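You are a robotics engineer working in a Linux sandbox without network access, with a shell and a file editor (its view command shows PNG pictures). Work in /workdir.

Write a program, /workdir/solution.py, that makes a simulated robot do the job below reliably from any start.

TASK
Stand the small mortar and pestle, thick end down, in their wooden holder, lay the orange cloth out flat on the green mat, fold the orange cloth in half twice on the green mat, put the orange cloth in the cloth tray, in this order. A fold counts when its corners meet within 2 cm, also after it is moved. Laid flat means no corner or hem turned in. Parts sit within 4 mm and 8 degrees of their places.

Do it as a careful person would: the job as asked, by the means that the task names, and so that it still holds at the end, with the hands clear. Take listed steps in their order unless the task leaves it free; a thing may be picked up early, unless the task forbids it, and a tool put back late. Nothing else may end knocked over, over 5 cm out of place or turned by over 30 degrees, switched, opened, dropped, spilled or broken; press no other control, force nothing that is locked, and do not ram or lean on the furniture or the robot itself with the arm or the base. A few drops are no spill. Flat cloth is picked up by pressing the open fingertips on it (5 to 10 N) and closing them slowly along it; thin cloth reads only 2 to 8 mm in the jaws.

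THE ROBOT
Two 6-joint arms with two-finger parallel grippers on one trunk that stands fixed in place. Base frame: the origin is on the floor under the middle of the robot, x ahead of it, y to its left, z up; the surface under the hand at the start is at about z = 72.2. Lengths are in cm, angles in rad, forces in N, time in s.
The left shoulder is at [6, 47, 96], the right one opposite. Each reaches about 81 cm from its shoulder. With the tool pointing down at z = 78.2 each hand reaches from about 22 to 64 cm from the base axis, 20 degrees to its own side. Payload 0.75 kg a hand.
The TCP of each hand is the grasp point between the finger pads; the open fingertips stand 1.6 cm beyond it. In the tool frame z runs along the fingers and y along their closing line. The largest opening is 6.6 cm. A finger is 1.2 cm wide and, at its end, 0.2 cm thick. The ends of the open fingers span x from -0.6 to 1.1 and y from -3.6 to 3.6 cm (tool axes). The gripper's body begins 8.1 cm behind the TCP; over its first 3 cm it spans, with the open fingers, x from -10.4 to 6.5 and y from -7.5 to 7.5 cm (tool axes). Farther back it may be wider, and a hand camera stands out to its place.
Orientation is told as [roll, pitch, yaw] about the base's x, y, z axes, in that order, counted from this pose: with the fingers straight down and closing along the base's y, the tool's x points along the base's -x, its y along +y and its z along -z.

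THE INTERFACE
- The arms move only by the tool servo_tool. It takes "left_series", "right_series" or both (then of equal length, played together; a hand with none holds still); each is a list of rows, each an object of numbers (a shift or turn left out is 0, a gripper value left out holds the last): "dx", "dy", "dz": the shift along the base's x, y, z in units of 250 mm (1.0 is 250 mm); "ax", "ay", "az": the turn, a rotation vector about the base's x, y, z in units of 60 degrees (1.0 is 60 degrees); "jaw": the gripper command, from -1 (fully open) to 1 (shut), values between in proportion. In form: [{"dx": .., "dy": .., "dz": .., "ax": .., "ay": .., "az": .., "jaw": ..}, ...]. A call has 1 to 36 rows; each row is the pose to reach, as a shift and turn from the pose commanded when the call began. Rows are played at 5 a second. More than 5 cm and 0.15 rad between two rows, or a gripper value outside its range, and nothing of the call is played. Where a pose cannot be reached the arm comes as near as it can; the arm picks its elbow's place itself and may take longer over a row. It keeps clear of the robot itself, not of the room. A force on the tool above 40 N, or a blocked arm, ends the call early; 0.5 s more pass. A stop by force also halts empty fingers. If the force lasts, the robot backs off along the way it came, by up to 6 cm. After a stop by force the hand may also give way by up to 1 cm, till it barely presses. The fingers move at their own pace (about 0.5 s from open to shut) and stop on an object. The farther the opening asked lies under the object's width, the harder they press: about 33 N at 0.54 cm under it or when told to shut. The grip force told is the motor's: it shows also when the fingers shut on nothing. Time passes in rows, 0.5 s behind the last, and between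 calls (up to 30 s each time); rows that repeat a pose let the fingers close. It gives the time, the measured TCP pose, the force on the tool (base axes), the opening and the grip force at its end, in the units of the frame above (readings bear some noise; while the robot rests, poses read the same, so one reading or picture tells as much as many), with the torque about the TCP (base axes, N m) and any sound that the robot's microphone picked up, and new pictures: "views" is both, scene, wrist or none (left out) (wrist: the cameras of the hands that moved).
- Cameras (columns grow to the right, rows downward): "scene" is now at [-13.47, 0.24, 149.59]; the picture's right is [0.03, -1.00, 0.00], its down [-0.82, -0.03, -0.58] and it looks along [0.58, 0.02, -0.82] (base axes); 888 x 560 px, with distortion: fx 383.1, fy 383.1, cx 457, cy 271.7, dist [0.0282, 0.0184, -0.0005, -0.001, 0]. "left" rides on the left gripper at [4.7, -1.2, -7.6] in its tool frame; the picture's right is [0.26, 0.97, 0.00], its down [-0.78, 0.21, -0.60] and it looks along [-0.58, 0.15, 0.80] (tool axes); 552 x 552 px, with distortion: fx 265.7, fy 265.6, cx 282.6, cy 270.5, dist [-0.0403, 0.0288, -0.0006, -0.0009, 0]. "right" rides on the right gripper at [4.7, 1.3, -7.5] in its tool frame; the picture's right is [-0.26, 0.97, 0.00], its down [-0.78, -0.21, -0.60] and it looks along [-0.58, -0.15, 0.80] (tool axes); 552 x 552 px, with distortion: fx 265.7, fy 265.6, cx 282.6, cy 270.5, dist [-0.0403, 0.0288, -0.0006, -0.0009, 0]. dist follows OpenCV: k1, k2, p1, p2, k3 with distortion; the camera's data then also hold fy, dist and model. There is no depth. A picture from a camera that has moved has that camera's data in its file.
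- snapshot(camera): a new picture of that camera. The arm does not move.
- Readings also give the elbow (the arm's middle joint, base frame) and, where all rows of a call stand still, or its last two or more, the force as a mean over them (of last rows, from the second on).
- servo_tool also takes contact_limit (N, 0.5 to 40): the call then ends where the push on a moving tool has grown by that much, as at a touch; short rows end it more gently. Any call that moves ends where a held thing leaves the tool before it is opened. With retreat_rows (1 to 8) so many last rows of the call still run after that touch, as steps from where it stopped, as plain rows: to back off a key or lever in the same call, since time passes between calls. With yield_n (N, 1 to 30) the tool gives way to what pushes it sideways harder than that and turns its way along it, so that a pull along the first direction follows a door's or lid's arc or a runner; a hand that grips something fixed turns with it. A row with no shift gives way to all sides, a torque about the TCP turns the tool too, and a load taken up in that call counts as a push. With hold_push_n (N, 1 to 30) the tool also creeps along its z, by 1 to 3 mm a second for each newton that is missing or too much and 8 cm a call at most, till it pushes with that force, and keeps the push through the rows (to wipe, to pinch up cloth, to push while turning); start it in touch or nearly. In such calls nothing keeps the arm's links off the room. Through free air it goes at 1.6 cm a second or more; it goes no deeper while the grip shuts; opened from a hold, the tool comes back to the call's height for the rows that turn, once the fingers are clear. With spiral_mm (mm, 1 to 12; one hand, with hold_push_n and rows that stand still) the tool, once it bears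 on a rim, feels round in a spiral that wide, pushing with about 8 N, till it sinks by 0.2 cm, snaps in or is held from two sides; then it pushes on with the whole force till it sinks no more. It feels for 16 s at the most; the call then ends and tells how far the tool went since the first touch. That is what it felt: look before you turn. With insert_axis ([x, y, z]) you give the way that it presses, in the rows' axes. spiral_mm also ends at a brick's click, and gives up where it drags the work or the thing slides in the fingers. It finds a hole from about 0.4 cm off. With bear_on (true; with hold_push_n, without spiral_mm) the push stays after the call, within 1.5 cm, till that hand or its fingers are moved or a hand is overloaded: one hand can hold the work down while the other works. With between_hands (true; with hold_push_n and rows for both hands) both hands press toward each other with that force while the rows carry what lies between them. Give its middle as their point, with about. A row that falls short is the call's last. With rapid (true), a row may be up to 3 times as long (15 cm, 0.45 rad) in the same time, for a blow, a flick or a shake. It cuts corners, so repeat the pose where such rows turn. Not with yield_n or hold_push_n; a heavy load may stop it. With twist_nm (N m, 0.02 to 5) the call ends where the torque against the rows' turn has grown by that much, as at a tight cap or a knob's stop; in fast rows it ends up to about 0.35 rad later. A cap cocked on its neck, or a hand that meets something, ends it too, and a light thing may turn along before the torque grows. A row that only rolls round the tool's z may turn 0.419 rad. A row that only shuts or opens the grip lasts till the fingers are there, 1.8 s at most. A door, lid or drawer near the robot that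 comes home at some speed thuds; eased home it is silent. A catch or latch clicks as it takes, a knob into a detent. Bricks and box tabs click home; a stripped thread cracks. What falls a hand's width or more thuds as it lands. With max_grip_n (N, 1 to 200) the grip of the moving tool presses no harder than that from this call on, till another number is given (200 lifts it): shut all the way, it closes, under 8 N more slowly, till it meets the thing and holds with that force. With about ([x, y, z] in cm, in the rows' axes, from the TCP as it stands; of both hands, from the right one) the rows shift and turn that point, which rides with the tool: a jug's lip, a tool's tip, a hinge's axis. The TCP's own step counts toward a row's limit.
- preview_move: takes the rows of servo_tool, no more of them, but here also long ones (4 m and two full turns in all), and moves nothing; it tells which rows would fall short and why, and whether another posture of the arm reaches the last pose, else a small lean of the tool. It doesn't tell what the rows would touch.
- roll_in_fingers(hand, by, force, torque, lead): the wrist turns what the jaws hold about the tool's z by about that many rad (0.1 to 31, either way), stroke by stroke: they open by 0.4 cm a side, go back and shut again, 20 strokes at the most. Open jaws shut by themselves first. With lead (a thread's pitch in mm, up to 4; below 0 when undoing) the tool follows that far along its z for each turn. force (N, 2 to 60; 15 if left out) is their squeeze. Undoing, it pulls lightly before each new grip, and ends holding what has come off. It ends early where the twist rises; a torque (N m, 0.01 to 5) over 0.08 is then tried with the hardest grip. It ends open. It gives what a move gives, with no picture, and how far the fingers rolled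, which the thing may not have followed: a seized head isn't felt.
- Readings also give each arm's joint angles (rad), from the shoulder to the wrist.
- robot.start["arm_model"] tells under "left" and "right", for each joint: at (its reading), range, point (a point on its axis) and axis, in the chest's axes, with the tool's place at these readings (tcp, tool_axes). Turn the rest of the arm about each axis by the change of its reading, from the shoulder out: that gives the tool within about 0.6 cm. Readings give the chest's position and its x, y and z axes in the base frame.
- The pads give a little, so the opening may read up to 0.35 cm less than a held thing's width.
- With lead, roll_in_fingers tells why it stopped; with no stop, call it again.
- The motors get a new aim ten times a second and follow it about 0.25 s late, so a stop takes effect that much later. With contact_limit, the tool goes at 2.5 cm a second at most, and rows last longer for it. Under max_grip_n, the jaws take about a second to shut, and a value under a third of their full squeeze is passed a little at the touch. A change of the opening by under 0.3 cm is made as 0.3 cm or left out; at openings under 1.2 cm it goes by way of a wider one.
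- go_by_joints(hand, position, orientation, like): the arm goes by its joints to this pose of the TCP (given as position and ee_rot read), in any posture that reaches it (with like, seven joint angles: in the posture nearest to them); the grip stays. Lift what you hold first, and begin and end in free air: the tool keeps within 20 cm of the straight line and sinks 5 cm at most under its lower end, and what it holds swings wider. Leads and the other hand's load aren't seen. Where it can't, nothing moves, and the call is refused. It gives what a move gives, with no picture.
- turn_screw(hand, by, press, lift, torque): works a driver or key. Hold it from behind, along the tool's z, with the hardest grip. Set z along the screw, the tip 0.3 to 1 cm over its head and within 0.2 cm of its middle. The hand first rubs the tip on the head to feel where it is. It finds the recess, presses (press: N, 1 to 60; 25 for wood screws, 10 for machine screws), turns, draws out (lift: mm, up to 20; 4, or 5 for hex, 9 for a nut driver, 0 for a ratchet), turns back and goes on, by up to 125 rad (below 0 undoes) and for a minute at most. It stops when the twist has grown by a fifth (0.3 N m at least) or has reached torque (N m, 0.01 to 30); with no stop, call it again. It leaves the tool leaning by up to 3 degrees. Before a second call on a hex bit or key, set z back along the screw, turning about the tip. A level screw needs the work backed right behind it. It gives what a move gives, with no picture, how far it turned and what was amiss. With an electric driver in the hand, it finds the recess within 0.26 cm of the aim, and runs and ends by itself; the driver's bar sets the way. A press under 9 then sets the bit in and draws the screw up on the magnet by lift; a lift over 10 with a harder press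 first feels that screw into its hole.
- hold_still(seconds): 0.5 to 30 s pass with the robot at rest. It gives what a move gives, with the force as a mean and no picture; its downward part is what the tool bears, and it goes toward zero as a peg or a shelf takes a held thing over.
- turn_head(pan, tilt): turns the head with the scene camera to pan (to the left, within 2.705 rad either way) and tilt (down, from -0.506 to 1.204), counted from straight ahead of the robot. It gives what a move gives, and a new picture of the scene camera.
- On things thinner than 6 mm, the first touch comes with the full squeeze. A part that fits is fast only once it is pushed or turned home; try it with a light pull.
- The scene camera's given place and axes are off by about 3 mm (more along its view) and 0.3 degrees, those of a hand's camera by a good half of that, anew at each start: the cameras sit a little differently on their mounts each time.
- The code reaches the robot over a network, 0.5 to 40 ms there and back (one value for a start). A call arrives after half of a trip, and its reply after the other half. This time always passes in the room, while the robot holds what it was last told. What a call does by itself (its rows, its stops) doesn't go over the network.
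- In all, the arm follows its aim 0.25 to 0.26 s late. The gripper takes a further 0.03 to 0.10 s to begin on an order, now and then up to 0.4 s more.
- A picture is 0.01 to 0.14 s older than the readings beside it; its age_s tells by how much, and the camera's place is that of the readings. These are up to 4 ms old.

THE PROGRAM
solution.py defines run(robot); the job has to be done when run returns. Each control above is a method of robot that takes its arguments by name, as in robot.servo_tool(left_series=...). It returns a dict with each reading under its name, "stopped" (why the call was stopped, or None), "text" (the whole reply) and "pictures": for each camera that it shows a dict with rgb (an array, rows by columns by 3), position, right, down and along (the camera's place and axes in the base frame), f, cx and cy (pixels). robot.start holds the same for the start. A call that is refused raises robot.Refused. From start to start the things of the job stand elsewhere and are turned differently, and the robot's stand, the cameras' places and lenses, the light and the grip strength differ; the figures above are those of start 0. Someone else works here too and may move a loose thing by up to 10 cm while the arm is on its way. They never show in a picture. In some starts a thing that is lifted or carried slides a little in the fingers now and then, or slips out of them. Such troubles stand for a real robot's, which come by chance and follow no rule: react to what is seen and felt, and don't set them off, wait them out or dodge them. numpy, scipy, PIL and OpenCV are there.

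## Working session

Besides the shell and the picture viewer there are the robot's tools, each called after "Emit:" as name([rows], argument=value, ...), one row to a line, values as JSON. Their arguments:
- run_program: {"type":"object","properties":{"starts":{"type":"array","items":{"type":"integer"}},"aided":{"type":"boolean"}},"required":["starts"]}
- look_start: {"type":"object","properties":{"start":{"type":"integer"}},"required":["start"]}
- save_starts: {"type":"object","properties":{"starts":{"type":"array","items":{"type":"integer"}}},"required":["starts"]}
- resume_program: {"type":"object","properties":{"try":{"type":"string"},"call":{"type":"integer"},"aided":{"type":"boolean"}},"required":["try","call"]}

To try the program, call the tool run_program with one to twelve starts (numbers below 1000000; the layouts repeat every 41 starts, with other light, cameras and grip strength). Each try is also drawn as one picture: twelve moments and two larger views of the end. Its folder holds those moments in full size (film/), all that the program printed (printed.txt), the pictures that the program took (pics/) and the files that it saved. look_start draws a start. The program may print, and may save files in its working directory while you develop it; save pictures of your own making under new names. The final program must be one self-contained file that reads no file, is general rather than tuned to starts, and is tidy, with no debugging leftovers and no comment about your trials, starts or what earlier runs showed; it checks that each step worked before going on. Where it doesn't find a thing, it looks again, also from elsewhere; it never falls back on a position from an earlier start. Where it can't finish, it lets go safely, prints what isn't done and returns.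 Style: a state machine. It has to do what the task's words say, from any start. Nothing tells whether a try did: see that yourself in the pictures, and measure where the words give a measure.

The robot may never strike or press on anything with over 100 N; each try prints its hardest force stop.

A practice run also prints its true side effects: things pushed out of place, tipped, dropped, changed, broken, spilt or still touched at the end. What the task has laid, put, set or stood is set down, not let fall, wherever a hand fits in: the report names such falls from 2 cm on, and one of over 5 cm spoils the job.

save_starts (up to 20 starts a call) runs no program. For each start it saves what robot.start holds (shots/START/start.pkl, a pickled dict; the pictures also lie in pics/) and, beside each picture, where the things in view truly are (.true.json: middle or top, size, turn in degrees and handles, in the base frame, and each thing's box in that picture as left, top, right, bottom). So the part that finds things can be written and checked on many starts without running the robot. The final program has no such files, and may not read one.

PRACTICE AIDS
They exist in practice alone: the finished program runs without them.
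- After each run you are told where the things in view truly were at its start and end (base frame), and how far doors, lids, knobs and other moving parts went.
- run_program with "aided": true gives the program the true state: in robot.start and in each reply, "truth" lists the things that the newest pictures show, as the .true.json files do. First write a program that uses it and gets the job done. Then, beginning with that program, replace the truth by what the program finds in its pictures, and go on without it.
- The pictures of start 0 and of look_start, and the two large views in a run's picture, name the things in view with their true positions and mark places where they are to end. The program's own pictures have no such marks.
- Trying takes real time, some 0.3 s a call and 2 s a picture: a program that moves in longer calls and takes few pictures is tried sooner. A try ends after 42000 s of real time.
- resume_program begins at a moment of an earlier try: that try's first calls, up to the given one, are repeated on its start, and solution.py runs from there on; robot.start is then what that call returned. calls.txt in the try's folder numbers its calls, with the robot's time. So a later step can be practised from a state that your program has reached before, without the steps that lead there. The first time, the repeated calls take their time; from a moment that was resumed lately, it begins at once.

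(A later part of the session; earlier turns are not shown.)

```bash
cd /workdir; cat src/80_job.py
```

```text
# ---------------------------------------------------------------- the job

CALIBRATION_STATIONS = (((28, 2, 100, 0.1, 0.0), (30, 30, 99, -0.7, 0.0)),
                        ((40, 6, 98, -1.7, 0.0), (44, 32, 88, -1.9, 0.0)),
                        ((30, 0, 88, -0.2, 0.3), (28, 30, 87, -0.6, 0.25)))
SEARCH_STATIONS = np.array([(x, y) for y in (37, 12, -12, -37) for x in (-13, -1, 10)], float)
HEAP_TOP = 80.0
NEARLY_OPEN = 0.86
CREASE_X = 26.0
FOLD_INSET = 1.6


class Job:
    """The state machine: each state is a method that returns the next state."""

    def __init__(self, robot):
        self.rig = Rig(robot)
        self.bench = None
        self.outline = None
        self.laid_along = np.zeros(2)
        self.shade, self.open_share = None, 0.0
        self.spread_from, self.smoothed, self.slid = [], [], 0
        self.pinches = None
        self.dice = np.random.default_rng(1)
        self.places = {}

    @property
    def unseated(self):
        return [piece for piece in PIECES if piece not in self.bench.seated]

    def set_up(self):
        """Finds the mat and calibrates both arms on it."""
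        rig = self.rig
        withdraw(rig)
        for pan, tilt in ((0.05, 0.85), (0.15, 0.95), (-0.05, 0.75)):
            rig.robot.turn_head(pan=pan, tilt=tilt)
            mat = find_mat(rig.look("scene"))
            if mat is not None:
                break
        else:
            raise Trouble("the mat is not in sight")
        calibration = Calibration(rig, mat)
        for hands in (HANDS, HANDS[::-1]):
            for stations in CALIBRATION_STATIONS:
                goals = {}
                for hand, (x, y, z, yaw, lean) in zip(hands, stations):
                    xy = x, mat[1] / 2 + y * SIDE[hand]
                    goals[hand] = pose(xy, z, yaw * SIDE[hand], lean * rig.arms[hand].outward(xy))
                travel(rig, goals)
                rig.wait(0.5)
                for hand in HANDS:
                    calibration.add(hand, rig.look(hand))
        if calibration.fit() > 1.0:
            raise Trouble("the hands' pictures of the mat do not agree")
        self.bench = Bench(calibration.mat)
        return self.survey

    def find_fixture(self, name, finder, half, top):
        """Looks for the holder or the tray with the head, and failing that with the right hand."""
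        withdraw(self.rig)
        found = finder(self.rig.look("scene"), self.bench)
        for ahead in (-10, 0, 8):
            if found is None:
                travel(self.rig, {"right": pose(self.bench.mat[:2] + (ahead, -30), 96, 0.26)})
                found = finder(self.rig.look("right"), self.bench)
        if found is None:
            raise Trouble(f"the {name} is not in sight")
        self.bench.boxes[name] = (*found, half, top)

    def survey(self):
        """Notes where the holder, the tray and the cloth are."""
        self.find_fixture("holder", find_holder, HOLDER_HALF, HOLDER_TOP)
        self.find_fixture("tray", find_tray, TRAY_HALF, TRAY_RIM)
        middle, size, angle = cv2.minAreaRect(self.see_cloth().astype(np.float32))
        self.bench.boxes["cloth"] = (middle, np.radians(angle), np.divide(size, 2), HEAP_TOP)
        return self.find_piece

    def note(self, piece, foot, axis):
        self.places[piece] = foot, axis
        self.bench.boxes[piece.name] = piece.box(foot, axis)

    def locate(self, piece):
        """Looks for a piece where it was last, then all over the table, till it has been seen from close by."""
        last = [self.bench.boxes[piece.name][0]] if piece in self.places else []
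        for xy in last + list(self.bench.mat[:2] + SEARCH_STATIONS):
            for _ in range(3):
                found = spot_pieces(views_round(self.rig, xy), self.bench, xy)
                for each in found.keys() & self.unseated:
                    self.note(each, *found[each])
                if piece not in found:
                    break
                looked_at, xy = xy, self.bench.boxes[piece.name][0]
                if norm(xy - looked_at) < 3.5:
                    return found[piece]
        raise Trouble(f"the {piece.name} is not in sight")

    def find_piece(self):
        """Finds the next piece, and the other one so that the fingers can keep clear of it."""
        if not self.unseated:
            return self.judge_cloth
        for other in self.unseated[1:]:
            if other not in self.places:
                self.locate(other)
        foot, axis = self.locate(self.unseated[0])
        handy = axis[2] > 0.99 and foot[1] < RELAY[1] + 5 and not self.bench.covers("holder", foot, 1)
        return self.seat_piece if handy else self.relay_piece

    def take_piece(self, hand, foot, axis):
        """Picks the next piece up and brings it above a place; returns the poses of both ends, or None."""
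        rig, bench, piece = self.rig, self.bench, self.unseated[0]
        withdraw(rig, [OTHER[hand]])
        ends = plan_transfer(rig, bench, hand, piece, self.places[piece], (foot, axis))
        if ends:
            pick, put = ends
            put[:3] += tool_axes(put) @ pick_up(rig, bench, hand, piece, self.places[piece], pick)
            del bench.boxes[piece.name]
            try:
                convey(rig, bench, hand, piece, put, put[2] - bench.floor(foot))
            finally:
                self.note(piece, foot + (rig.arms[hand].measured() - put)[:3] * (1, 1, 0), axis)
        return ends

    def relay_piece(self):
        """Stands the piece on the mat between the hands; a fallen pestle may have to be turned there first."""
        piece = self.unseated[0]
        relay = max((RELAY + (ahead, 0, 0) for ahead in (0, 7, -3)),
                    key=lambda spot: min(7, *(self.bench.gap(other.name, spot) for other in PIECES if other is not piece)))
        hands = sorted(HANDS, key=lambda hand: -SIDE[hand] * self.places[piece][0][1])
        for foot, axis in [(relay, UP)] + [(relay + piece.radius * UP, axis) for axis in [LYING[0], LYING[-2]] * (piece is PESTLE)]:
            for hand in hands:
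                ends = self.take_piece(hand, foot, axis)
                if ends:
                    set_down(self.rig, hand, ends[1], 0.0)
                    let_go(self.rig, hand, piece.opening)
                    return self.find_piece
        raise Trouble(f"no hand can take the {piece.name} where it is")

    def see_seat(self, piece, reach):
        """Where the right hand's camera sees a seat, or None if it isn't near where it should be."""
        score, seen = find_circle(self.rig.look("right"), self.bench.seat(piece), reach, self.bench.circle_at(piece))
        return seen if score > 0.4 + 0.15 * reach else None

    def seat_piece(self):
        rig, bench, piece = self.rig, self.bench, self.unseated[0]
        travel(rig, {"right": lookout("right", bench.seat(piece))})
        seen = self.see_seat(piece, 2.0)
        if seen is None:
            return self.survey
        bench.seat_seen(piece, seen)
        source = self.places[piece]
        ends = self.take_piece("right", bench.seat(piece), UP)
        if not ends:
            return self.relay_piece
        pick, put = ends
        rim = piece.seat_circle[1]
        in_place = self.see_seat(PESTLE if piece is MORTAR else MORTAR, 0.6) is not None
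        if in_place and set_down(rig, "right", put, rim) < max(rim - 0.5, 1.7):
            let_go(rig, "right", piece.opening)
            return self.check_seat
        convey(rig, bench, "right", piece, pick, pick[2] - source[0][2])
        set_down(rig, "right", pick, 0.0)
        let_go(rig, "right", piece.opening)
        self.note(piece, *source)
        return self.find_piece

    def check_seat(self):
        piece = self.unseated[0]
        seen = seated_at(views_round(self.rig, self.bench.seat(piece)), self.bench, piece)
        if seen is not None:
            self.bench.seat_seen(piece, seen)
            self.bench.seated.add(piece)
        return self.find_piece

    def see_cloth(self):
        withdraw(self.rig)
        view = self.rig.look("scene")
        self.outline = cloth_outline(view, self.bench)
        if self.outline is None:
            raise Trouble("the cloth is not in sight")
        self.shade = shading(view, self.outline)
        self.open_share = area_of(self.outline) / CLOTH_SIDE ** 2
        return self.outline

    def lane(self, aside=3.5):
        """The y on which the cloth is laid and folded: on the mat, and near the robot's middle."""
        return np.clip(0.0, self.bench.mat[1] - aside, self.bench.mat[1] + aside)

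    def judge_cloth(self):
        """Chooses the next step toward a flat cloth; one that brings no gain gives way to a more thorough one."""
        self.see_cloth()
        if self.open_share > NEARLY_OPEN:
            if not tucks_of(self.outline, self.shade):
                return self.centre_on_mat
            if not self.smoothed or self.smoothed[-1] < min(0.96, self.open_share - 0.015):
                return self.smooth
        stuck = len(self.spread_from) > 2 and self.open_share < min(NEARLY_OPEN, self.spread_from[-2] + 0.05)
        return self.spread if self.laid_along.any() and len(self.spread_from) < 8 and not stuck else self.draw_out

    def draw_out(self):
        """Takes the cloth by the tip that is most likely one of its corners."""
        rig, bench, outline = self.rig, self.bench, self.outline
        angles, middle = inner_angles(outline), outline.mean(0)
        choices = []
        for i, way, hand in product(tips_of(outline), (1, -1), HANDS):
            along = unit(outline[(i + 16 * way) % len(outline)] - outline[i])
            pinch = Pinch(hand, outline[i], along, -way * left_of(along), 1, inset_at(angles[i]))
            if abs(pinch.closing(0.0)[3] + 0.6 * SIDE[hand]) < 2.4 and pinch.fits(rig, bench):
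                trailing = norm(outline[i] - middle - 20 * self.laid_along)
                choices.append((4 * abs(angles[i] - 1.4) - trailing + 6 * abs(pinch.lean) + 25 * (hand == "right")
                                + self.dice.uniform(0, 2), pinch))
        if not choices:
            raise Trouble("no tip of the cloth is within reach")
        take_hems(rig, bench, [min(choices, key=lambda choice: choice[0])[1]])
        return self.lay_from_tip

    def lay_from_tip(self):
        """Hangs the cloth from one hand and draws it out to the left across the mat, so that a corner trails."""
        rig = self.rig
        hand = next(hand for hand in HANDS if holds_cloth(rig, hand))
        now = rig.arms[hand].goal
        yaw, run = (-0.3, 45) if hand == "left" else (0.0, 24)
        way = left_of(heading(yaw))
        start = np.array([36.0, max(self.bench.mat[1] - 17, -13.0)])
        above = (now[:2] + start) / 2
        carry(rig, {hand: pose(0.6 * now[:2] + 0.4 * above, max(now[2], 95), yaw)})
        carry(rig, {hand: [pose(above, 114, yaw), pose(start, 114, yaw)]}, speed=18)
        carry(rig, {hand: [pose(start + gone * way, MAT_Z + 1.2 + left, yaw) for gone, left in laying_curve(run, 38)]})
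        drop_hems(rig, [hand], way)
        self.laid_along, self.spread_from, self.smoothed = way, [], []
        return self.judge_cloth

    def sides_to_take(self):
        """Ends and end angles of the sides to hang the cloth from, the most promising first."""
        if self.open_share > NEARLY_OPEN:
            corners = rectangle_of(self.outline)
            tucks = tucks_of(self.outline, self.shade)
            worst = max(tucks, key=lambda tuck: tuck[2])[0] if tucks else corners.mean(0)
            sides = [(0.1 * norm(corners[[i - 1, i]] - worst).min(), corners[[i - 1, i]], np.full(2, 1.3)) for i in range(4)]
        else:
            sides = [(doubt + 2 * max(0.0, left_of(unit(ends[0] - ends[1])) @ self.laid_along - 0.4), ends, angles)
                     for doubt, ends, angles in likely_hems(self.outline, self.shade)]
        sides.sort(key=lambda side: side[0] + 0.01 * side[1][:, 0].mean() + self.dice.uniform(0, 0.1))
        return [side[1:] for side in sides[:5]]

    def spread(self):
        """Takes the cloth by both ends of a side."""
        rig, bench = self.rig, self.bench
        for ends, angles in self.sides_to_take():
            plans = (side_pinches(rig, bench, ends, 1, inset_at(angles) + more) for more in product((0, 2.3), repeat=2))
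            self.pinches = next(filter(None, plans), None)
            if self.pinches:
                self.spread_from.append(self.open_share)
                self.smoothed, self.slid = [], 0
                take_hems(rig, bench, self.pinches)
                return self.lay_from_side
            if self.slid < (self.open_share > 0.62) + (self.open_share > NEARLY_OPEN):
                self.slid += 1
                middle, angle = self.outline.mean(0), wrap(-np.pi / 2 - bearing(ends[1] - ends[0]))
                goal = (NEAR_HEM_X + 1, self.lane(2)) - turned(ends.mean(0) - middle, angle)
                slide(rig, bench, self.outline, middle, goal, angle)
                self.see_cloth()
                self.laid_along = turned(self.laid_along, angle)
                return self.spread
        return self.draw_out

    def lay_from_side(self):
        """Hangs the cloth from both hands and lays it ahead on the mat; one that turns out short is laid nearer."""
        rig, bench, pinches = self.rig, self.bench, self.pinches
        angle = squaring(pinches)
        middle = (pinches[0].spot + pinches[1].spot) / 2
        forward = np.sign(turned(pinches[0].out, angle)[0])

        def through(stations):
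            return {pinch.hand: [pinch.posed(xy + turned(pinch.spot - middle, share * angle), z, lean * forward, share * angle)
                                 for xy, z, lean, share in stations] for pinch in pinches}

        def laying(end_x):
            return [(start + (gone, 0), MAT_Z + 1.1 + left, 0.008 * gone, 1) for gone, left in laying_curve(end_x - start[0], 27)]

        lane = np.clip(-12, bench.mat[1] - 15, bench.mat[1] - 11) + norm(pinches[1].spot - middle)
        centre = np.array([36.0, lane])
        start = np.array([max(21.0, bench.mat[0] - MAT_HALF[0] + 1), lane])
        end_x = min(bench.mat[0] + MAT_HALF[0], NEAR_HEM_X + CLOTH_SIDE) - OVERHANG - 0.5
        carry(rig, through([(middle + share * (centre - middle), 80 + 26 * share ** 0.7, 0, share)
                            for share in (0.1, 0.4, 0.7, 1.0)] + [(start, 104, 0, 1)]))
        carry(rig, through(laying(end_x)))
        outline = cloth_outline(rig.look("scene"), bench)
        spare = 0.0 if outline is None else min(outline[:, 0].min() - NEAR_HEM_X - 1, 14.0)
        if spare > 3:
            carry(rig, through(laying(end_x)[::-2]), speed=18)
            carry(rig, through(laying(end_x - spare)))
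        drop_hems(rig, HANDS, AHEAD)
        self.laid_along = AHEAD
        return self.judge_cloth

    def smooth(self):
        """Strokes the corners and hems that are turned in outward, with the cloth where the hands have room."""
        self.smoothed.append(self.open_share)
        self.line_up(1.2)
        for end, way, depth in tucks_of(self.outline, self.shade):
            behind = max(2 * depth + 2.0, 6.0)
            for back in np.linspace(behind, 6.0, 1 + int(np.ceil((behind - 6.4) / 3.5))):
                iron(self.rig, self.bench, end - back * way, way, 1)
        return self.judge_cloth

    def line_up(self, leeway):
        """Slides the flat or once folded cloth till it runs ahead from a near side where the hands have room."""
        for _ in range(4):
            corners = rectangle_of(self.outline)
            lengths, angle = side_lengths(corners), -bearing(forward_of(corners))
            if lengths[0] < 0.7 * lengths[1]:
                angle += np.pi / 2
            folded = lengths.min() < 0.7 * lengths.max()
            near, length, lane = (NEAR_END_X, lengths.max(), 0.0) if folded else (NEAR_HEM_X, lengths[0], self.lane(2))
            if -0.9 < corners[:, 0].min() - near < leeway and abs(angle) < 0.12 and abs(corners.mean(0)[1] - lane) < 3:
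                return corners
            slide(self.rig, self.bench, self.outline, corners.mean(0), np.array([near + length / 2, lane]), angle)
            self.see_cloth()
        raise Trouble("the cloth does not slide into place")

    def centre_on_mat(self):
        """Makes sure that all of the flat cloth lies on the mat."""
        corners = rectangle_of(self.outline)
        if not self.bench.covers("mat", corners, -0.3).all():
            goal = np.array([self.bench.mat[0] + MAT_HALF[0] - CLOTH_SIDE / 2 - 1.5, self.lane(2)])
            middle = corners[1:3].mean(0) - forward_of(corners) * CLOTH_SIDE / 2
            slide(self.rig, self.bench, self.outline, middle, goal, -bearing(forward_of(corners)))
            self.see_cloth()
            return self.centre_on_mat
        return self.fold_once

    def fold(self, pinches, ahead):
        """Draws the cloth in by its lifted near hem, and takes that over to the far hem."""
        rig, layers = self.rig, pinches[0].layers
        middle = (pinches[0].spot + pinches[1].spot) / 2
        back = middle[0] - CREASE_X
        creases = np.array([pinch.spot - (back + (pinch.spot - middle) @ ahead) * ahead for pinch in pinches])

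        def through(stations):
            paths = {pinch.hand: [] for pinch in pinches}
            for (pinch, crease), (gone, height, tilt) in product(zip(pinches, creases), stations):
                share = 1 - (pinch.overhang - OVERHANG) / np.hypot(gone, height)
                paths[pinch.hand].append(pinch.posed(crease + share * gone * ahead, MAT_Z + layers * LAYER + share * height, tilt))
            return paths

        carry(rig, through([(back, 10.0, 0.0), (-2.5 - layers, 18.0, -0.1), (0.0, 13.5, -0.15)]), speed=10)
        expected = [crease + pinch.tip - pinch.hem + CLOTH_SIDE / 2 * ahead for pinch, crease in zip(pinches, creases)]
        seen = [tip_near(rig.look(pinch.hand), self.bench, place) for pinch, place in zip(pinches, expected)]
        misses = np.array([tip - place for tip, place in zip(seen, expected) if tip is not None])
        if not len(misses):
            raise Trouble("the far corners are not in sight")
        aside = (misses[0] if layers > 1 else misses.mean(0)) @ left_of(ahead)
        creases += aside * left_of(ahead) + np.outer(misses @ ahead, ahead)
        carry(rig, through([(4.0, 10.3, 0.15), (9.2, 5.8, 0.6), (12.3 + 1.1 * layers, 2.8, 0.8)]), speed=10)
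        rig.settle(HANDS, 0.25)
        slip_out(rig, HANDS, ahead)

    def fold_once(self):
        corners = self.line_up(4.0)
        pinches = side_pinches(self.rig, self.bench, corners[[3, 0]], 1, [FOLD_INSET] * 2)
        if pinches is None:
            raise Trouble("the near hem is out of reach")
        take_hems(self.rig, self.bench, pinches)
        self.fold(pinches, forward_of(corners))
        self.iron_corners((1, 2), 2)
        return self.fold_again

    def fold_again(self):
        corners = self.line_up(1.5)
        self.fold(take_both_layers(self.rig, self.bench, corners), forward_of(corners))
        self.iron_corners((2,), 2)
        return self.put_in_tray

    def iron_corners(self, which, layers):
        corners = rectangle_of(self.see_cloth())
        for i in which:
            way = turned(forward_of(corners), 0.6 if i == 2 else -0.6)
            iron(self.rig, self.bench, corners[i] - 7 * way, way, layers)
        self.see_cloth()

    def by_tray(self, ahead, aside):
        middle, yaw = self.bench.boxes["tray"][:2]
        return middle + turned(np.array([ahead, aside], float), yaw)

    def put_in_tray(self):
        """Turns the corner that all layers share toward the tray, and draws the packet over the rim by it."""
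        rig, bench = self.rig, self.bench
        self.find_fixture("tray", find_tray, TRAY_HALF, TRAY_RIM)
        corners = rectangle_of(self.outline)
        entry, way = self.by_tray(-3.5, TRAY_HALF[1]), heading(bench.boxes["tray"][1] - 1.15)
        twirl(rig, corners.mean(0), entry - 15.5 * way, wrap(bearing(way) - bearing(corners[0] - corners[2])) + 0.1)
        withdraw(rig)
        tip = tip_near(rig.look("scene"), bench, entry - 4.5 * way)
        if tip is None:
            raise Trouble("the packet did not turn")
        pinch = Pinch("right", tip, left_of(way), way, 3, 0.0)
        pinch.bite = 3.0
        take_hems(rig, bench, [pinch])
        stations = [(entry - 2.5 * way, TRAY_RIM + 1.5, 0.0), (entry + 2 * way, TRAY_RIM + 1.5, 0.0),
                    (self.by_tray(0.5, -2), TRAY_RIM + 1.5, 0.1), (self.by_tray(3.5, -5.2), TRAY_RIM + 1, 0.35),
                    (self.by_tray(6.8, -6.1), TRAY_FLOOR + 1.2, 0.45)]
        carry(rig, {"right": [pinch.posed(xy, z, 0.0, angle) for xy, z, angle in stations]}, speed=8)
        rig.grip({"right": 2.0}, steps=2)
        travel(rig, {"right": raised(rig.arms["right"].goal, 5)}, speed=8)
        self.see_cloth()
        return None
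```

```bash
cd /workdir; cat src/50_cloth.py src/60_handle.py
```

```text
# ---------------------------------------------------------------- seeing the cloth

CLOTH_SIDE = 31.2


def warmth(view):
    """How orange each pixel is: below zero on the mat, about zero on grey, and -1 where it is as dark as a finger."""
    red, green, blue = channels(view)
    warm = np.log(red * red / (green * blue)).astype(np.float32)
    vivid = red[(warm > 0.9) & (red > 110)]
    level = np.median(vivid) if len(vivid) > 200 else 180.0
    return np.where((warm < 0) | (red > level * np.interp(warm, (0.5, 1.5), (0.7, 0.4))), np.maximum(warm, -0.9), -1)


def cloth_outline(view, bench, around=None, z=MAT_Z + 0.2):
    """Outline of the largest orange patch on the table, or round one place, as if it lay at the given height."""
    middle, half, step = (bench.mat[:2] + (1, 7), (26, 53), 0.2) if around is None else (around, (8, 8), 0.1)
    grid = grid_round(middle, half, step, z)
    mask = sample(warmth(view), view.pixels(grid)) > np.where(bench.covers("mat", grid, -1.5), 0.15, 0.52)
    mask &= ~bench.covers("holder", grid, 1.5)
    found = outlines(cv2.morphologyEx(mask.astype(np.uint8), cv2.MORPH_CLOSE, disk(2)), 10 / step ** 2)
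    if not found:
        return None
    return resampled(gaussian_filter1d(found[0] * step + grid[0, 0, :2], 1, axis=0, mode="wrap"))


def area_of(outline):
    return cv2.contourArea(outline.astype(np.float32))


def inner_angles(outline, reach=4.0):
    steps = int(reach / OUTLINE_STEP)
    return (bearing(np.roll(outline, steps, 0) - outline) - bearing(np.roll(outline, -steps, 0) - outline)) % (2 * np.pi)


def tips_of(outline):
    """Indices of the outline's pointed places."""
    angles = gaussian_filter1d(inner_angles(outline, 3.0), 1, mode="wrap")
    sharpest = np.min([np.roll(angles, k) for k in range(-8, 9)], 0)
    return np.nonzero((angles <= sharpest) & (angles < 2.6))[0]


def depth_inside(outline, points):
    contour = outline.astype(np.float32)
    return np.array([cv2.pointPolygonTest(contour, point, True) for point in np.asarray(points, float).tolist()])


def places_inside(outline, margin, step):
    low, high = outline.min(0), outline.max(0)
    places = np.mgrid[low[0]:high[0]:step, low[1]:high[1]:step].reshape(2, -1).T
    return places[depth_inside(outline, places) > margin]


def shading(view, outline):
    """A function that tells how much darker than its level parts the cloth looks in given places."""
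    red = channels(view)[0]

    def brightness(places):
        return sample(red, view.pixels(np.insert(places, 2, MAT_Z + 0.2, axis=-1)))

    level = np.percentile(brightness(places_inside(outline, 0.5, 0.8)), 65)
    return lambda places: 1 - brightness(places) / level


def likely_hems(outline, shade):
    """Stretches between tips: how unlike a whole hem, or else a diagonal, each looks, its ends, and the angles there."""
    angles = inner_angles(outline)
    for first, second in product(tips_of(outline), repeat=2):
        ends, at_ends = outline[[first, second]], angles[[first, second]]
        inward, length = left_of(unit(ends[1] - ends[0])), norm(ends[1] - ends[0])
        between = np.roll(outline, -first, 0)[:(second - first) % len(outline) + 1]
        offsets = np.abs((between - ends[0]) @ inward)
        if length > 14 and max(offsets[12], offsets[-13]) < 2.2:
            rounded = np.clip(shade(between[6:-6] + 0.5 * inward).mean() - 0.06, 0, 0.1)
            as_hem = 0.06 * abs(length - CLOTH_SIDE) + 0.2 * max(0, length - CLOTH_SIDE - 1)
            as_hem += 0.8 * np.abs(at_ends - 1.62).sum() + 0.3 * offsets.max() + 10 * rounded
            yield min(as_hem, 1.8 + 0.1 * max(0, 38 - length) + 0.1 * offsets.max()), ends, at_ends


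def rectangle_of(outline):
    """Near right, far right, far left and near left corner of the four lines that an outline follows."""
    angle = wrap(np.radians(cv2.minAreaRect(outline.astype(np.float32))[2]), np.pi / 2)
    lines = []
    for normal in turned(MAT_NORMALS, angle):
        out, along = outline @ normal, outline @ left_of(normal)
        central = np.abs(2 * along - along.max() - along.min()) < 0.8 * np.ptp(along)
        lines.append(fit_line(outline[central & (out > out.max() - 0.3 * np.ptp(out))]))
    return np.array([crossing(lines[i - 1], lines[i]) for i in range(4)])


def side_lengths(corners):
    return norm(np.roll(corners, -1, 0) - corners)


def forward_of(corners):
    return unit(corners[1] + corners[2] - corners[0] - corners[3])


def tucks_of(outline, shade):
    """Where a nearly square cloth is turned in or up: the place that it should reach, the way there, and how far."""
    corners = rectangle_of(outline)
    lengths, middle = side_lengths(corners), corners.mean(0)
    ways = unit(np.roll(corners, -1, 0) - corners)
    shares = np.linspace(0.05, 0.95, 5)
    hems = [corners[i] + np.outer(shares * lengths[i], ways[i]) for i in range(4)]
    unevenness = [shade(hems[i] + np.arange(0.5, 4, 0.25)[:, None, None] * left_of(ways[i])).std(0).sum() for i in range(4)]
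    for i in np.argsort(unevenness)[::-1]:
        missing = CLOTH_SIDE - np.interp(shares, (0, 1), lengths[[i - 1, i - 3]])
        if missing.max() > 1.4:
            out = -left_of(ways[i])
            return [(place + short * out, out, short) for place, short in zip(hems[i], missing) if short > 0.8]
    places = places_inside(outline, 0.5, 0.25)
    dark = places[(shade(places) > 0.21) & (depth_inside(outline, places) < 4)]
    tucks = []
    for corner, depth in zip(corners, depth_inside(outline, corners)):
        near = norm(dark - corner) < 7
        if depth < -1.2 or near.sum() > 6:
            tucks.append((corner, unit(corner - middle), max(1.5, -depth)))
        dark = dark[~near]
    return tucks + [(place, -left_of(way), 1.5) for hem, way in zip(hems, ways) for place in hem[1:-1]
                    if np.sum(norm(dark - place) < 4) > 15]


def tip_near(view, bench, xy):
    """The cloth's tip near a place, seen from close by, or None."""
    outline = cloth_outline(view, bench, xy)
    tips = [] if outline is None else [i for i in tips_of(outline) if norm(outline[i] - xy) < 4]
    if not tips:
        return None
    angles = inner_angles(outline)
    best = min(tips, key=lambda i: norm(outline[i] - xy) + 2 * angles[i])
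    sides = [fit_line(np.roll(outline, -best, 0)[way * np.arange(4, 15)]) for way in (1, -1)]
    sharp = crossing(*sides)
    return sharp if norm(sharp - outline[best]) < 1.0 else outline[best]


def edge_depths(view, corner, normals):
    """How far inside either side of a corner the thin shadow of a layer's edge runs."""
    step = 0.05
    depths = grid_round(np.full(2, 2.5), (3, 3), step, 0.0)[..., :2]
    pixels = view.pixels(np.insert(corner - depths @ normals, 2, MAT_Z + 0.3, axis=-1))
    cloth = cv2.erode((sample(warmth(view), pixels) > 0.15).astype(np.uint8), disk(5))
    level = cv2.GaussianBlur(sample(np.log(channels(view, 0.5)[0]), pixels), (0, 0), 1.0)
    slope = np.stack(np.gradient(level, step)[::-1], -1) * cloth[..., None]
    offsets, found = grid_round(np.zeros(2), (1.5, 1.5), step, 0.0)[..., :2], np.zeros(2)
    for way in heading(np.linspace(-0.3, np.pi / 2 + 0.3, 22)):
        narrow, wide = (np.exp(-(offsets @ way / width) ** 2 - (offsets @ left_of(way)) ** 2) for width in (0.06, 0.35))
        edges = cv2.filter2D(slope @ way, -1, narrow / narrow.sum() - wide / wide.sum()) > 0.22
        found[way.argmax()] = depths[edges][:, way.argmax()].max(initial=found[way.argmax()])
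    return found


def layer_ends(view, bench, corners, i):
    """The places at a corner where a close picture shows layers to end; the last is that of the top layer."""
    normals = unit(corners[i] - corners[[i - 1, i - 3]])
    outline = cloth_outline(view, bench, corners[i])
    if outline is None or norm(outline - corners[i]).min() > 3:
        raise Trouble("a corner of the cloth is missing")
    near = outline[norm(outline - corners[i]) < 3.5]
    outer = np.linalg.solve(normals, (near @ normals.T).max(0))
    tips = near[np.argmax(near @ (normals + 0.5 * normals[::-1]).T, 0)]
    return np.vstack([tips, outer - edge_depths(view, outer, normals) @ normals])


def scatter(places):
    return norm(places[:, None] - places).max()


# ---------------------------------------------------------------- handling the cloth

LAYER = 0.2
BITE = 2.6
OVERHANG = 0.9
DEEP_OVERHANG = 2.4
PINCH_FORCE = 5.0
SLIDE_FORCE = 3.0
PRESS_DRIFT = 0.3
EMPTY_WIDTH = 0.06
NEAR_HEM_X = 27.2
NEAR_END_X = 29.6


class Pinch:
    """A hold on a hem by a tip: one fingertip presses the cloth, and its hem climbs the other as they close."""

    GAP = 0.7
    DRAWN_TO = 2.0

    def __init__(self, hand, tip, along, out, layers, inset):
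        self.hand, self.tip, self.along, self.out = hand, tip, along, out
        self.layers, self.bite, self.overhang = layers, BITE, OVERHANG
        self.hem = tip + along * inset
        self.lean, self.facing = 0.0, 1

    @property
    def opening(self):
        return self.bite + self.GAP

    @property
    def spot(self):
        """Where the fingers meet."""
        return self.hem + self.out * (self.GAP - self.DRAWN_TO)

    def posed(self, xy, z, tilt, angle=0.0):
        """The hand's pose with the hem turned by an angle and the fingers tilted toward the way out."""
        usual = -0.8 * SIDE[self.hand]
        yaw = usual + wrap(bearing(self.facing * self.along) - usual)
        return pose(xy, z, yaw + angle, turned(self.lean * self.along + tilt * self.out, angle))

    def closing(self, opening):
        """The pose in which one fingertip is on the table and the other on the pressed cloth."""
        tilt = (0.15 * self.layers - 0.05) / max(opening, 1.5)
        middle = self.spot + self.out * min(opening / 2, self.DRAWN_TO - opening / 2)
        return self.posed(middle, MAT_Z + LAYER + 0.4 * self.lean, -tilt)

    def as_ramp(self, xy, height, opening=FULL_OPENING):
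        """The pose in which the outer fingertip is in a place and its finger slopes, with the inner one above."""
        middle = self.posed(xy, MAT_Z + height, -0.55)
        across = tool_axes(middle)[:, 1]
        middle[:3] += across * np.sign(across[2]) * opening / 2
        return middle

    def lifted(self, inward, height):
        return self.posed(self.spot - inward * self.out, MAT_Z + height, 0.0)

    def fits(self, rig, bench, most_lean=0.5, spare=0.5):
        """Leans the hand along the hem till it reaches and has room; tells whether that worked."""
        arm = rig.arms[self.hand]
        least_lean = self.lean if self.lean > 0.1 else -most_lean
        for self.lean in sorted(np.arange(least_lean, most_lean, 0.04), key=lambda lean: abs(lean - self.lean)):
            poses = [raised(self.closing(opening), -0.3) for opening in (self.opening, self.DRAWN_TO, 0.0)]
            if all(bench.has_room(each, self.opening, spare=spare - 0.5)
                   and arm.can_take(shifted(each, spare * arm.outward(each))) for each in poses):
                return True
        return False

    def aim(self, view, bench):
        """Moves the pinch to where a close picture shows its tip and hem."""
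        tip = tip_near(view, bench, self.tip)
        if tip is not None:
            self.tip, self.hem = tip, self.hem + tip - self.tip
        outline = cloth_outline(view, bench, self.hem)
        edge = np.empty((0, 2)) if outline is None else outline - self.hem
        edge = edge[(np.abs(edge @ self.along) < 0.7) & (np.abs(edge @ self.out) < 3)] @ self.out
        if not len(edge):
            raise Trouble("the cloth is not where it was")
        self.hem = self.hem + self.out * edge.max()


def inset_at(angle):
    """How far from a tip of this angle the inner fingertip is still on the cloth."""
    return 1.2 + BITE / np.tan(np.clip(angle, 0.8, np.pi / 2))


def squaring(pair):
    """The turn that brings two pinches abreast of each other."""
    return -bearing(left_of(pair[0].along))


def side_pinches(rig, bench, ends, layers, insets):
    """Pinches at both ends of a side that runs counter-clockwise round the cloth, left hand's first, or None."""
    way = unit(ends[1] - ends[0])
    for lean, *facings in product((0.05, 0.2, 0.28, 0.36, 0.45), (1, -1), (1, -1)):
        for hands in [HANDS] * int(way[1] < 0.2) + [HANDS[::-1]] * int(way[1] > -0.2):
            pair = sorted((Pinch(hand, tip, along, -left_of(way), layers, inset)
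                           for hand, tip, along, inset in zip(hands, ends, (way, -way), insets)),
                          key=lambda pinch: pinch.hand)
            for pinch, facing in zip(pair, facings):
                pinch.facing, pinch.lean = facing, lean
            if all(abs(pinch.closing(0.0)[3] + squaring(pair)) < 2 and pinch.fits(rig, bench) for pinch in pair) \
                    and hands_apart([pinch.closing(0.0) for pinch in pair]):
                return pair
    return None


def astride(rig, bench, hands, places, way, z):
    """A hand and its pose at the first place, with level fingertips that close along a way and suit all places."""
    for lean, hand, half in product(sorted(0.05 * np.arange(-13, 14), key=abs), hands, (0, np.pi)):
        usual = -0.8 * SIDE[hand]
        yaw = usual + wrap(wrap(bearing(left_of(way)) - usual, np.pi) + half)
        poses = [pose(xy, z + 0.4 * abs(lean), yaw, lean * left_of(way)) for xy in places]
        if all(bench.has_room(each, FULL_OPENING) and rig.arms[hand].can_take(raised(each, -0.5)) for each in poses):
            return hand, poses[0]
    return None, None


def touch_down(rig, starts, opening):
    """Brings the fingertips down on the cloth."""
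    far = any(norm((rig.arms[hand].goal - start)[:3]) > 9 for hand, start in starts.items())
    travel(rig, {hand: [backed_off(start, 10)] * far + [raised(start, 3.5)] for hand, start in starts.items()},
           openings=dict.fromkeys(starts, opening))
    rig.move({hand: raised(start, 0.1) for hand, start in starts.items()}, speed=6, touching=True)


def work_fingers(rig, posing, end, force):
    """Closes or spreads pressed fingertips slowly; posing gives each hand's pose for an opening."""
    start = rig.arms[next(iter(posing))].opening
    openings = np.r_[[start] * 3, np.linspace(start, end, int(abs(end - start) / 0.4) + 1), end, end]
    tracks = {}
    for hand, pose_at in posing.items():
        aims = rig.arms[hand].commands([pose_at(each) for each in np.r_[openings[1:], end]], pressing=True)
        tracks[hand] = [(*aim, each) for aim, each in zip(aims, openings)]
    if rig.play(tracks, hold_push_n=force):
        rig.grip(dict.fromkeys(posing, end), steps=1 + int(end))
    for hand, pose_at in posing.items():
        rig.arms[hand].goal = pose_at(end)


def holds_cloth(rig, hand):
    return rig.arms[hand].opening == 0 and rig.arms[hand].width > EMPTY_WIDTH


def hover_over(rig, bench, pinches):
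    """Brings the open hands above their pinches and aims these from there."""
    hovers = {pinch.hand: backed_off(pinch.closing(pinch.opening), 7) for pinch in pinches}
    travel(rig, {hand: [raised(hover, np.clip(rig.arms[hand].goal[2] - hover[2], 0, 5)), hover]
                 for hand, hover in hovers.items()}, openings=dict.fromkeys(hovers, FULL_OPENING))
    for pinch in pinches:
        pinch.aim(rig.look(pinch.hand), bench)


def take_hems(rig, bench, pinches):
    """Pinches hems and lifts them a little; a hand that comes up empty tries again with a larger bite."""
    for _ in range(4):
        hover_over(rig, bench, pinches)
        for pinch in pinches:
            if not pinch.fits(rig, bench, 0.7, spare=0.0):
                raise Trouble("there is no room to take the cloth")
        touch_down(rig, {pinch.hand: pinch.closing(pinch.opening) for pinch in pinches}, pinches[0].opening)
        work_fingers(rig, {pinch.hand: pinch.closing for pinch in pinches}, 0.0, PINCH_FORCE)
        for pinch in pinches:
            pinch.hem = pinch.hem + PRESS_DRIFT * pinch.along
        for _ in range(3):
            if not rig.move(reachable(rig, {pinch.hand: raised(pinch.closing(0.0), 2.5) for pinch in pinches}), speed=8):
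                break
        pinches = [pinch for pinch in pinches if not holds_cloth(rig, pinch.hand)]
        if not pinches:
            return
        for pinch in pinches:
            pinch.bite += 0.35
    raise Trouble("the fingers do not get hold of the cloth")


def iron(rig, bench, planted, way, layers):
    """Holds the cloth down with one fingertip while the other smooths its top layer along a way, if there is room."""
    first = 1.3
    hands = sorted(HANDS, key=lambda hand: -SIDE[hand] * planted[1])
    hand, start = astride(rig, bench, hands, planted + np.outer((first, FULL_OPENING), way) / 2, way, MAT_Z + layers * LAYER)

    def posed(opening):
        return shifted(start, way * (opening - first) / 2, way * 0.1 * layers / max(opening, 2.0))

    if hand:
        withdraw(rig, [OTHER[hand]])
        touch_down(rig, {hand: posed(first)}, first)
        work_fingers(rig, {hand: posed}, FULL_OPENING, SLIDE_FORCE)
        travel(rig, {hand: raised(rig.arms[hand].goal, 3.5)})


def carry(rig, paths, speed=14.0):
    """Moves hands that hold the cloth, and makes sure that they still do."""
    paths = reachable(rig, paths)
    for _ in range(3):
        stopped = rig.move(paths, speed=speed)
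        if not all(holds_cloth(rig, hand) for hand in paths):
            raise Trouble("the cloth slipped out of the fingers")
        if not stopped:
            return
        hand = next(iter(paths))
        nearest = np.argmin(norm(np.array(paths[hand])[:, :3] - rig.arms[hand].goal[:3]))
        paths = {hand: path[nearest:] for hand, path in paths.items()}
    raise Trouble(stopped)


def take_both_layers(rig, bench, corners):
    """Takes the near end of the once folded cloth by both corners, and returns the pinches.

    The right hand lifts the closed corner till the hems are taut, and the left slips a finger under both of them.
    """
    ahead = forward_of(corners)
    opened = Pinch("left", corners[3], -left_of(ahead), -ahead, 2, 3.6)
    closed = Pinch("right", corners[0], left_of(ahead), -ahead, 2, 1.5)
    opened.lean, closed.lean, closed.facing = 0.25, 0.26, -1
    take_hems(rig, bench, [closed])
    closed.lean = 0.45
    carry(rig, {"right": closed.lifted(0.5, 2.8)}, speed=8)
    hover_over(rig, bench, [opened])
    tip = opened.tip
    drawn = ((tip - closed.tip) @ opened.along + side_lengths(corners)[3]) * opened.along
    for height in np.arange(5.0, 12.6, 1.25):
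        carry(rig, {"right": closed.lifted(0.7 * height - 1, height)}, speed=8)
        tip = tip_near(rig.look("left"), bench, tip)
        if tip is None:
            raise Trouble("the open corner is not in sight")
        if (tip - opened.tip) @ opened.along > 1.3:
            break
    beside = tip + opened.along * 0.31 * ((rig.arms["right"].goal[:2] - tip) @ opened.along)
    before, under = beside - ahead, beside + ahead * ((opened.hem - beside) @ ahead + DEEP_OVERHANG)
    opened.tip, opened.hem, opened.overhang = opened.tip - drawn, opened.hem - drawn, DEEP_OVERHANG
    travel(rig, {"left": [opened.as_ramp(before - opened.along, 5), opened.as_ramp(before, 2.5),
                          opened.as_ramp(before, 0.6)]}, speed=8)
    travel(rig, {"left": opened.as_ramp(under, 0.6)}, speed=5)
    carry(rig, {"right": [closed.lifted(1.5, 4.5), closed.lifted(1.0, 2.5)]}, speed=8)
    travel(rig, {"left": opened.as_ramp(opened.hem + (DEEP_OVERHANG + 0.3) * ahead, 0.6)}, speed=5)
    rig.move({"left": opened.as_ramp(opened.hem + DEEP_OVERHANG * ahead, 0.8, 0.0)}, openings={"left": 0.0}, least_time=2)
    rig.grip({"left": 0.0}, steps=2)
    carry(rig, {pinch.hand: pinch.lifted(5.0, 10.0 - pinch.overhang) for pinch in (opened, closed)}, speed=8)
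    if left_behind(rig.look("left"), opened):
        raise Trouble("one layer of the cloth was left behind")
    return opened, closed


def left_behind(view, pinch):
    """Whether cloth still lies where a lifted hem has been."""
    places = pinch.hem + np.mgrid[-3:0:0.2, -3:4:0.2].reshape(2, -1).T @ [pinch.out, pinch.along]
    return np.sum(sample(warmth(view), view.pixels(np.insert(places, 2, MAT_Z, axis=-1))) > 0.3) > 15


def drop_hems(rig, hands, way):
    """Opens the fingers just above the table and strokes the upright hems over, so that they fall flat."""
    starts = {hand: rig.arms[hand].goal for hand in hands}
    rig.move(reachable(rig, {hand: shifted(start, 0.5 * way) for hand, start in starts.items()}),
             openings=dict.fromkeys(hands, 1.6))
    rig.move(reachable(rig, {hand: shifted(start, (BITE + 1.4) * way, 0.1 * way) for hand, start in starts.items()}),
             speed=6)


def slip_out(rig, hands, way):
    """Opens the tilted fingers and draws them off the hems, which sink flat."""
    rig.grip(dict.fromkeys(hands, 1.6), steps=2)
    rig.move(reachable(rig, {hand: shifted(rig.arms[hand].goal, 3.5 * way) for hand in hands}), speed=5)


def laying_curve(run, drop):
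    """Ways gone and heights left along which a hanging cloth comes down stretched."""
    shares = np.linspace(0, 1, 9)
    return zip(run * shares, drop * (1 - shares ** 1.25) ** 0.8)


def slide(rig, bench, outline, middle, goal, angle):
    """Slides the cloth under two fingertips so that its middle comes to the goal, turned by an angle."""
    spots = places_inside(outline, 2.6, 0.7) - middle
    furthest = bench.mat[0] + MAT_HALF[0] + 1 - norm(outline - middle).max()
    detour = min(0.0, furthest - (middle[0] + goal[0]) / 2) * min(1.0, abs(angle)) * AHEAD
    shares = np.linspace(0, 1, 7)
    middles = middle + np.outer(shares, goal - middle) + np.outer(np.sin(np.pi * shares), detour)

    def path_of(hand, lean, skew):
        arm = rig.arms[hand]
        way = SIDE[hand] * heading(np.pi / 2 - angle / 2 + skew) + 0.5 * unit(goal - middle) * AHEAD * (abs(angle) < 0.2)
        for spot in spots[np.argsort(0.1 * norm(spots) - spots @ way)]:
            places = np.array([at + turned(spot, share * angle) for at, share in zip(middles, shares)])
            if norm(places - arm.shoulder[:2]).max() < 67 and places[:, 0].min() > DECK_X + 5:
                path = [arm.within_reach(pose(xy, MAT_Z + 2 * LAYER, yaw, lean * arm.outward(xy)))
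                        for xy, yaw in zip(places, (shares - 0.5) * angle - 0.8 * SIDE[hand])]
                if all(bench.has_room(each, 0.0) for each in path):
                    return path
        return None

    for lean, skew in product((0.3, 0.55, 0.8), (0.0, 0.9, -0.9)):
        paths = {hand: path_of(hand, lean, skew) for hand in HANDS}
        if all(paths.values()) and all(map(hands_apart, zip(*paths.values()))):
            break
    else:
        raise Trouble("the hands cannot slide the cloth from where it lies")
    shut = dict.fromkeys(HANDS, 0.0)
    touch_down(rig, {hand: path[0] for hand, path in paths.items()}, 0.0)
    rig.grip(shut, steps=2, hold_push_n=SLIDE_FORCE)
    taut = {hand: [shifted(each, -PRESS_DRIFT * rig.arms[hand].outward(each)) for each in path[1:]]
            for hand, path in paths.items()}
    rig.move(taut, speed=8, touching=True, hold_push_n=SLIDE_FORCE)
    withdraw(rig)


def twirl(rig, middle, goal, angle):
    """Slides the folded cloth to the goal under the right hand's open fingertips, and turns it there."""
    arm = rig.arms["right"]
    yaw, z = bearing(arm.outward(middle)), MAT_Z + 3 * LAYER
    path = reachable(rig, {"right": [pose(middle, z, yaw), pose(goal, z, yaw + 0.2 * angle), pose(goal, z, yaw + angle)]})
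    touch_down(rig, {"right": path["right"][0]}, FULL_OPENING)
    rig.grip({"right": FULL_OPENING}, steps=2, hold_push_n=SLIDE_FORCE)
    rig.move(path, speed=8, touching=True, hold_push_n=SLIDE_FORCE)
```

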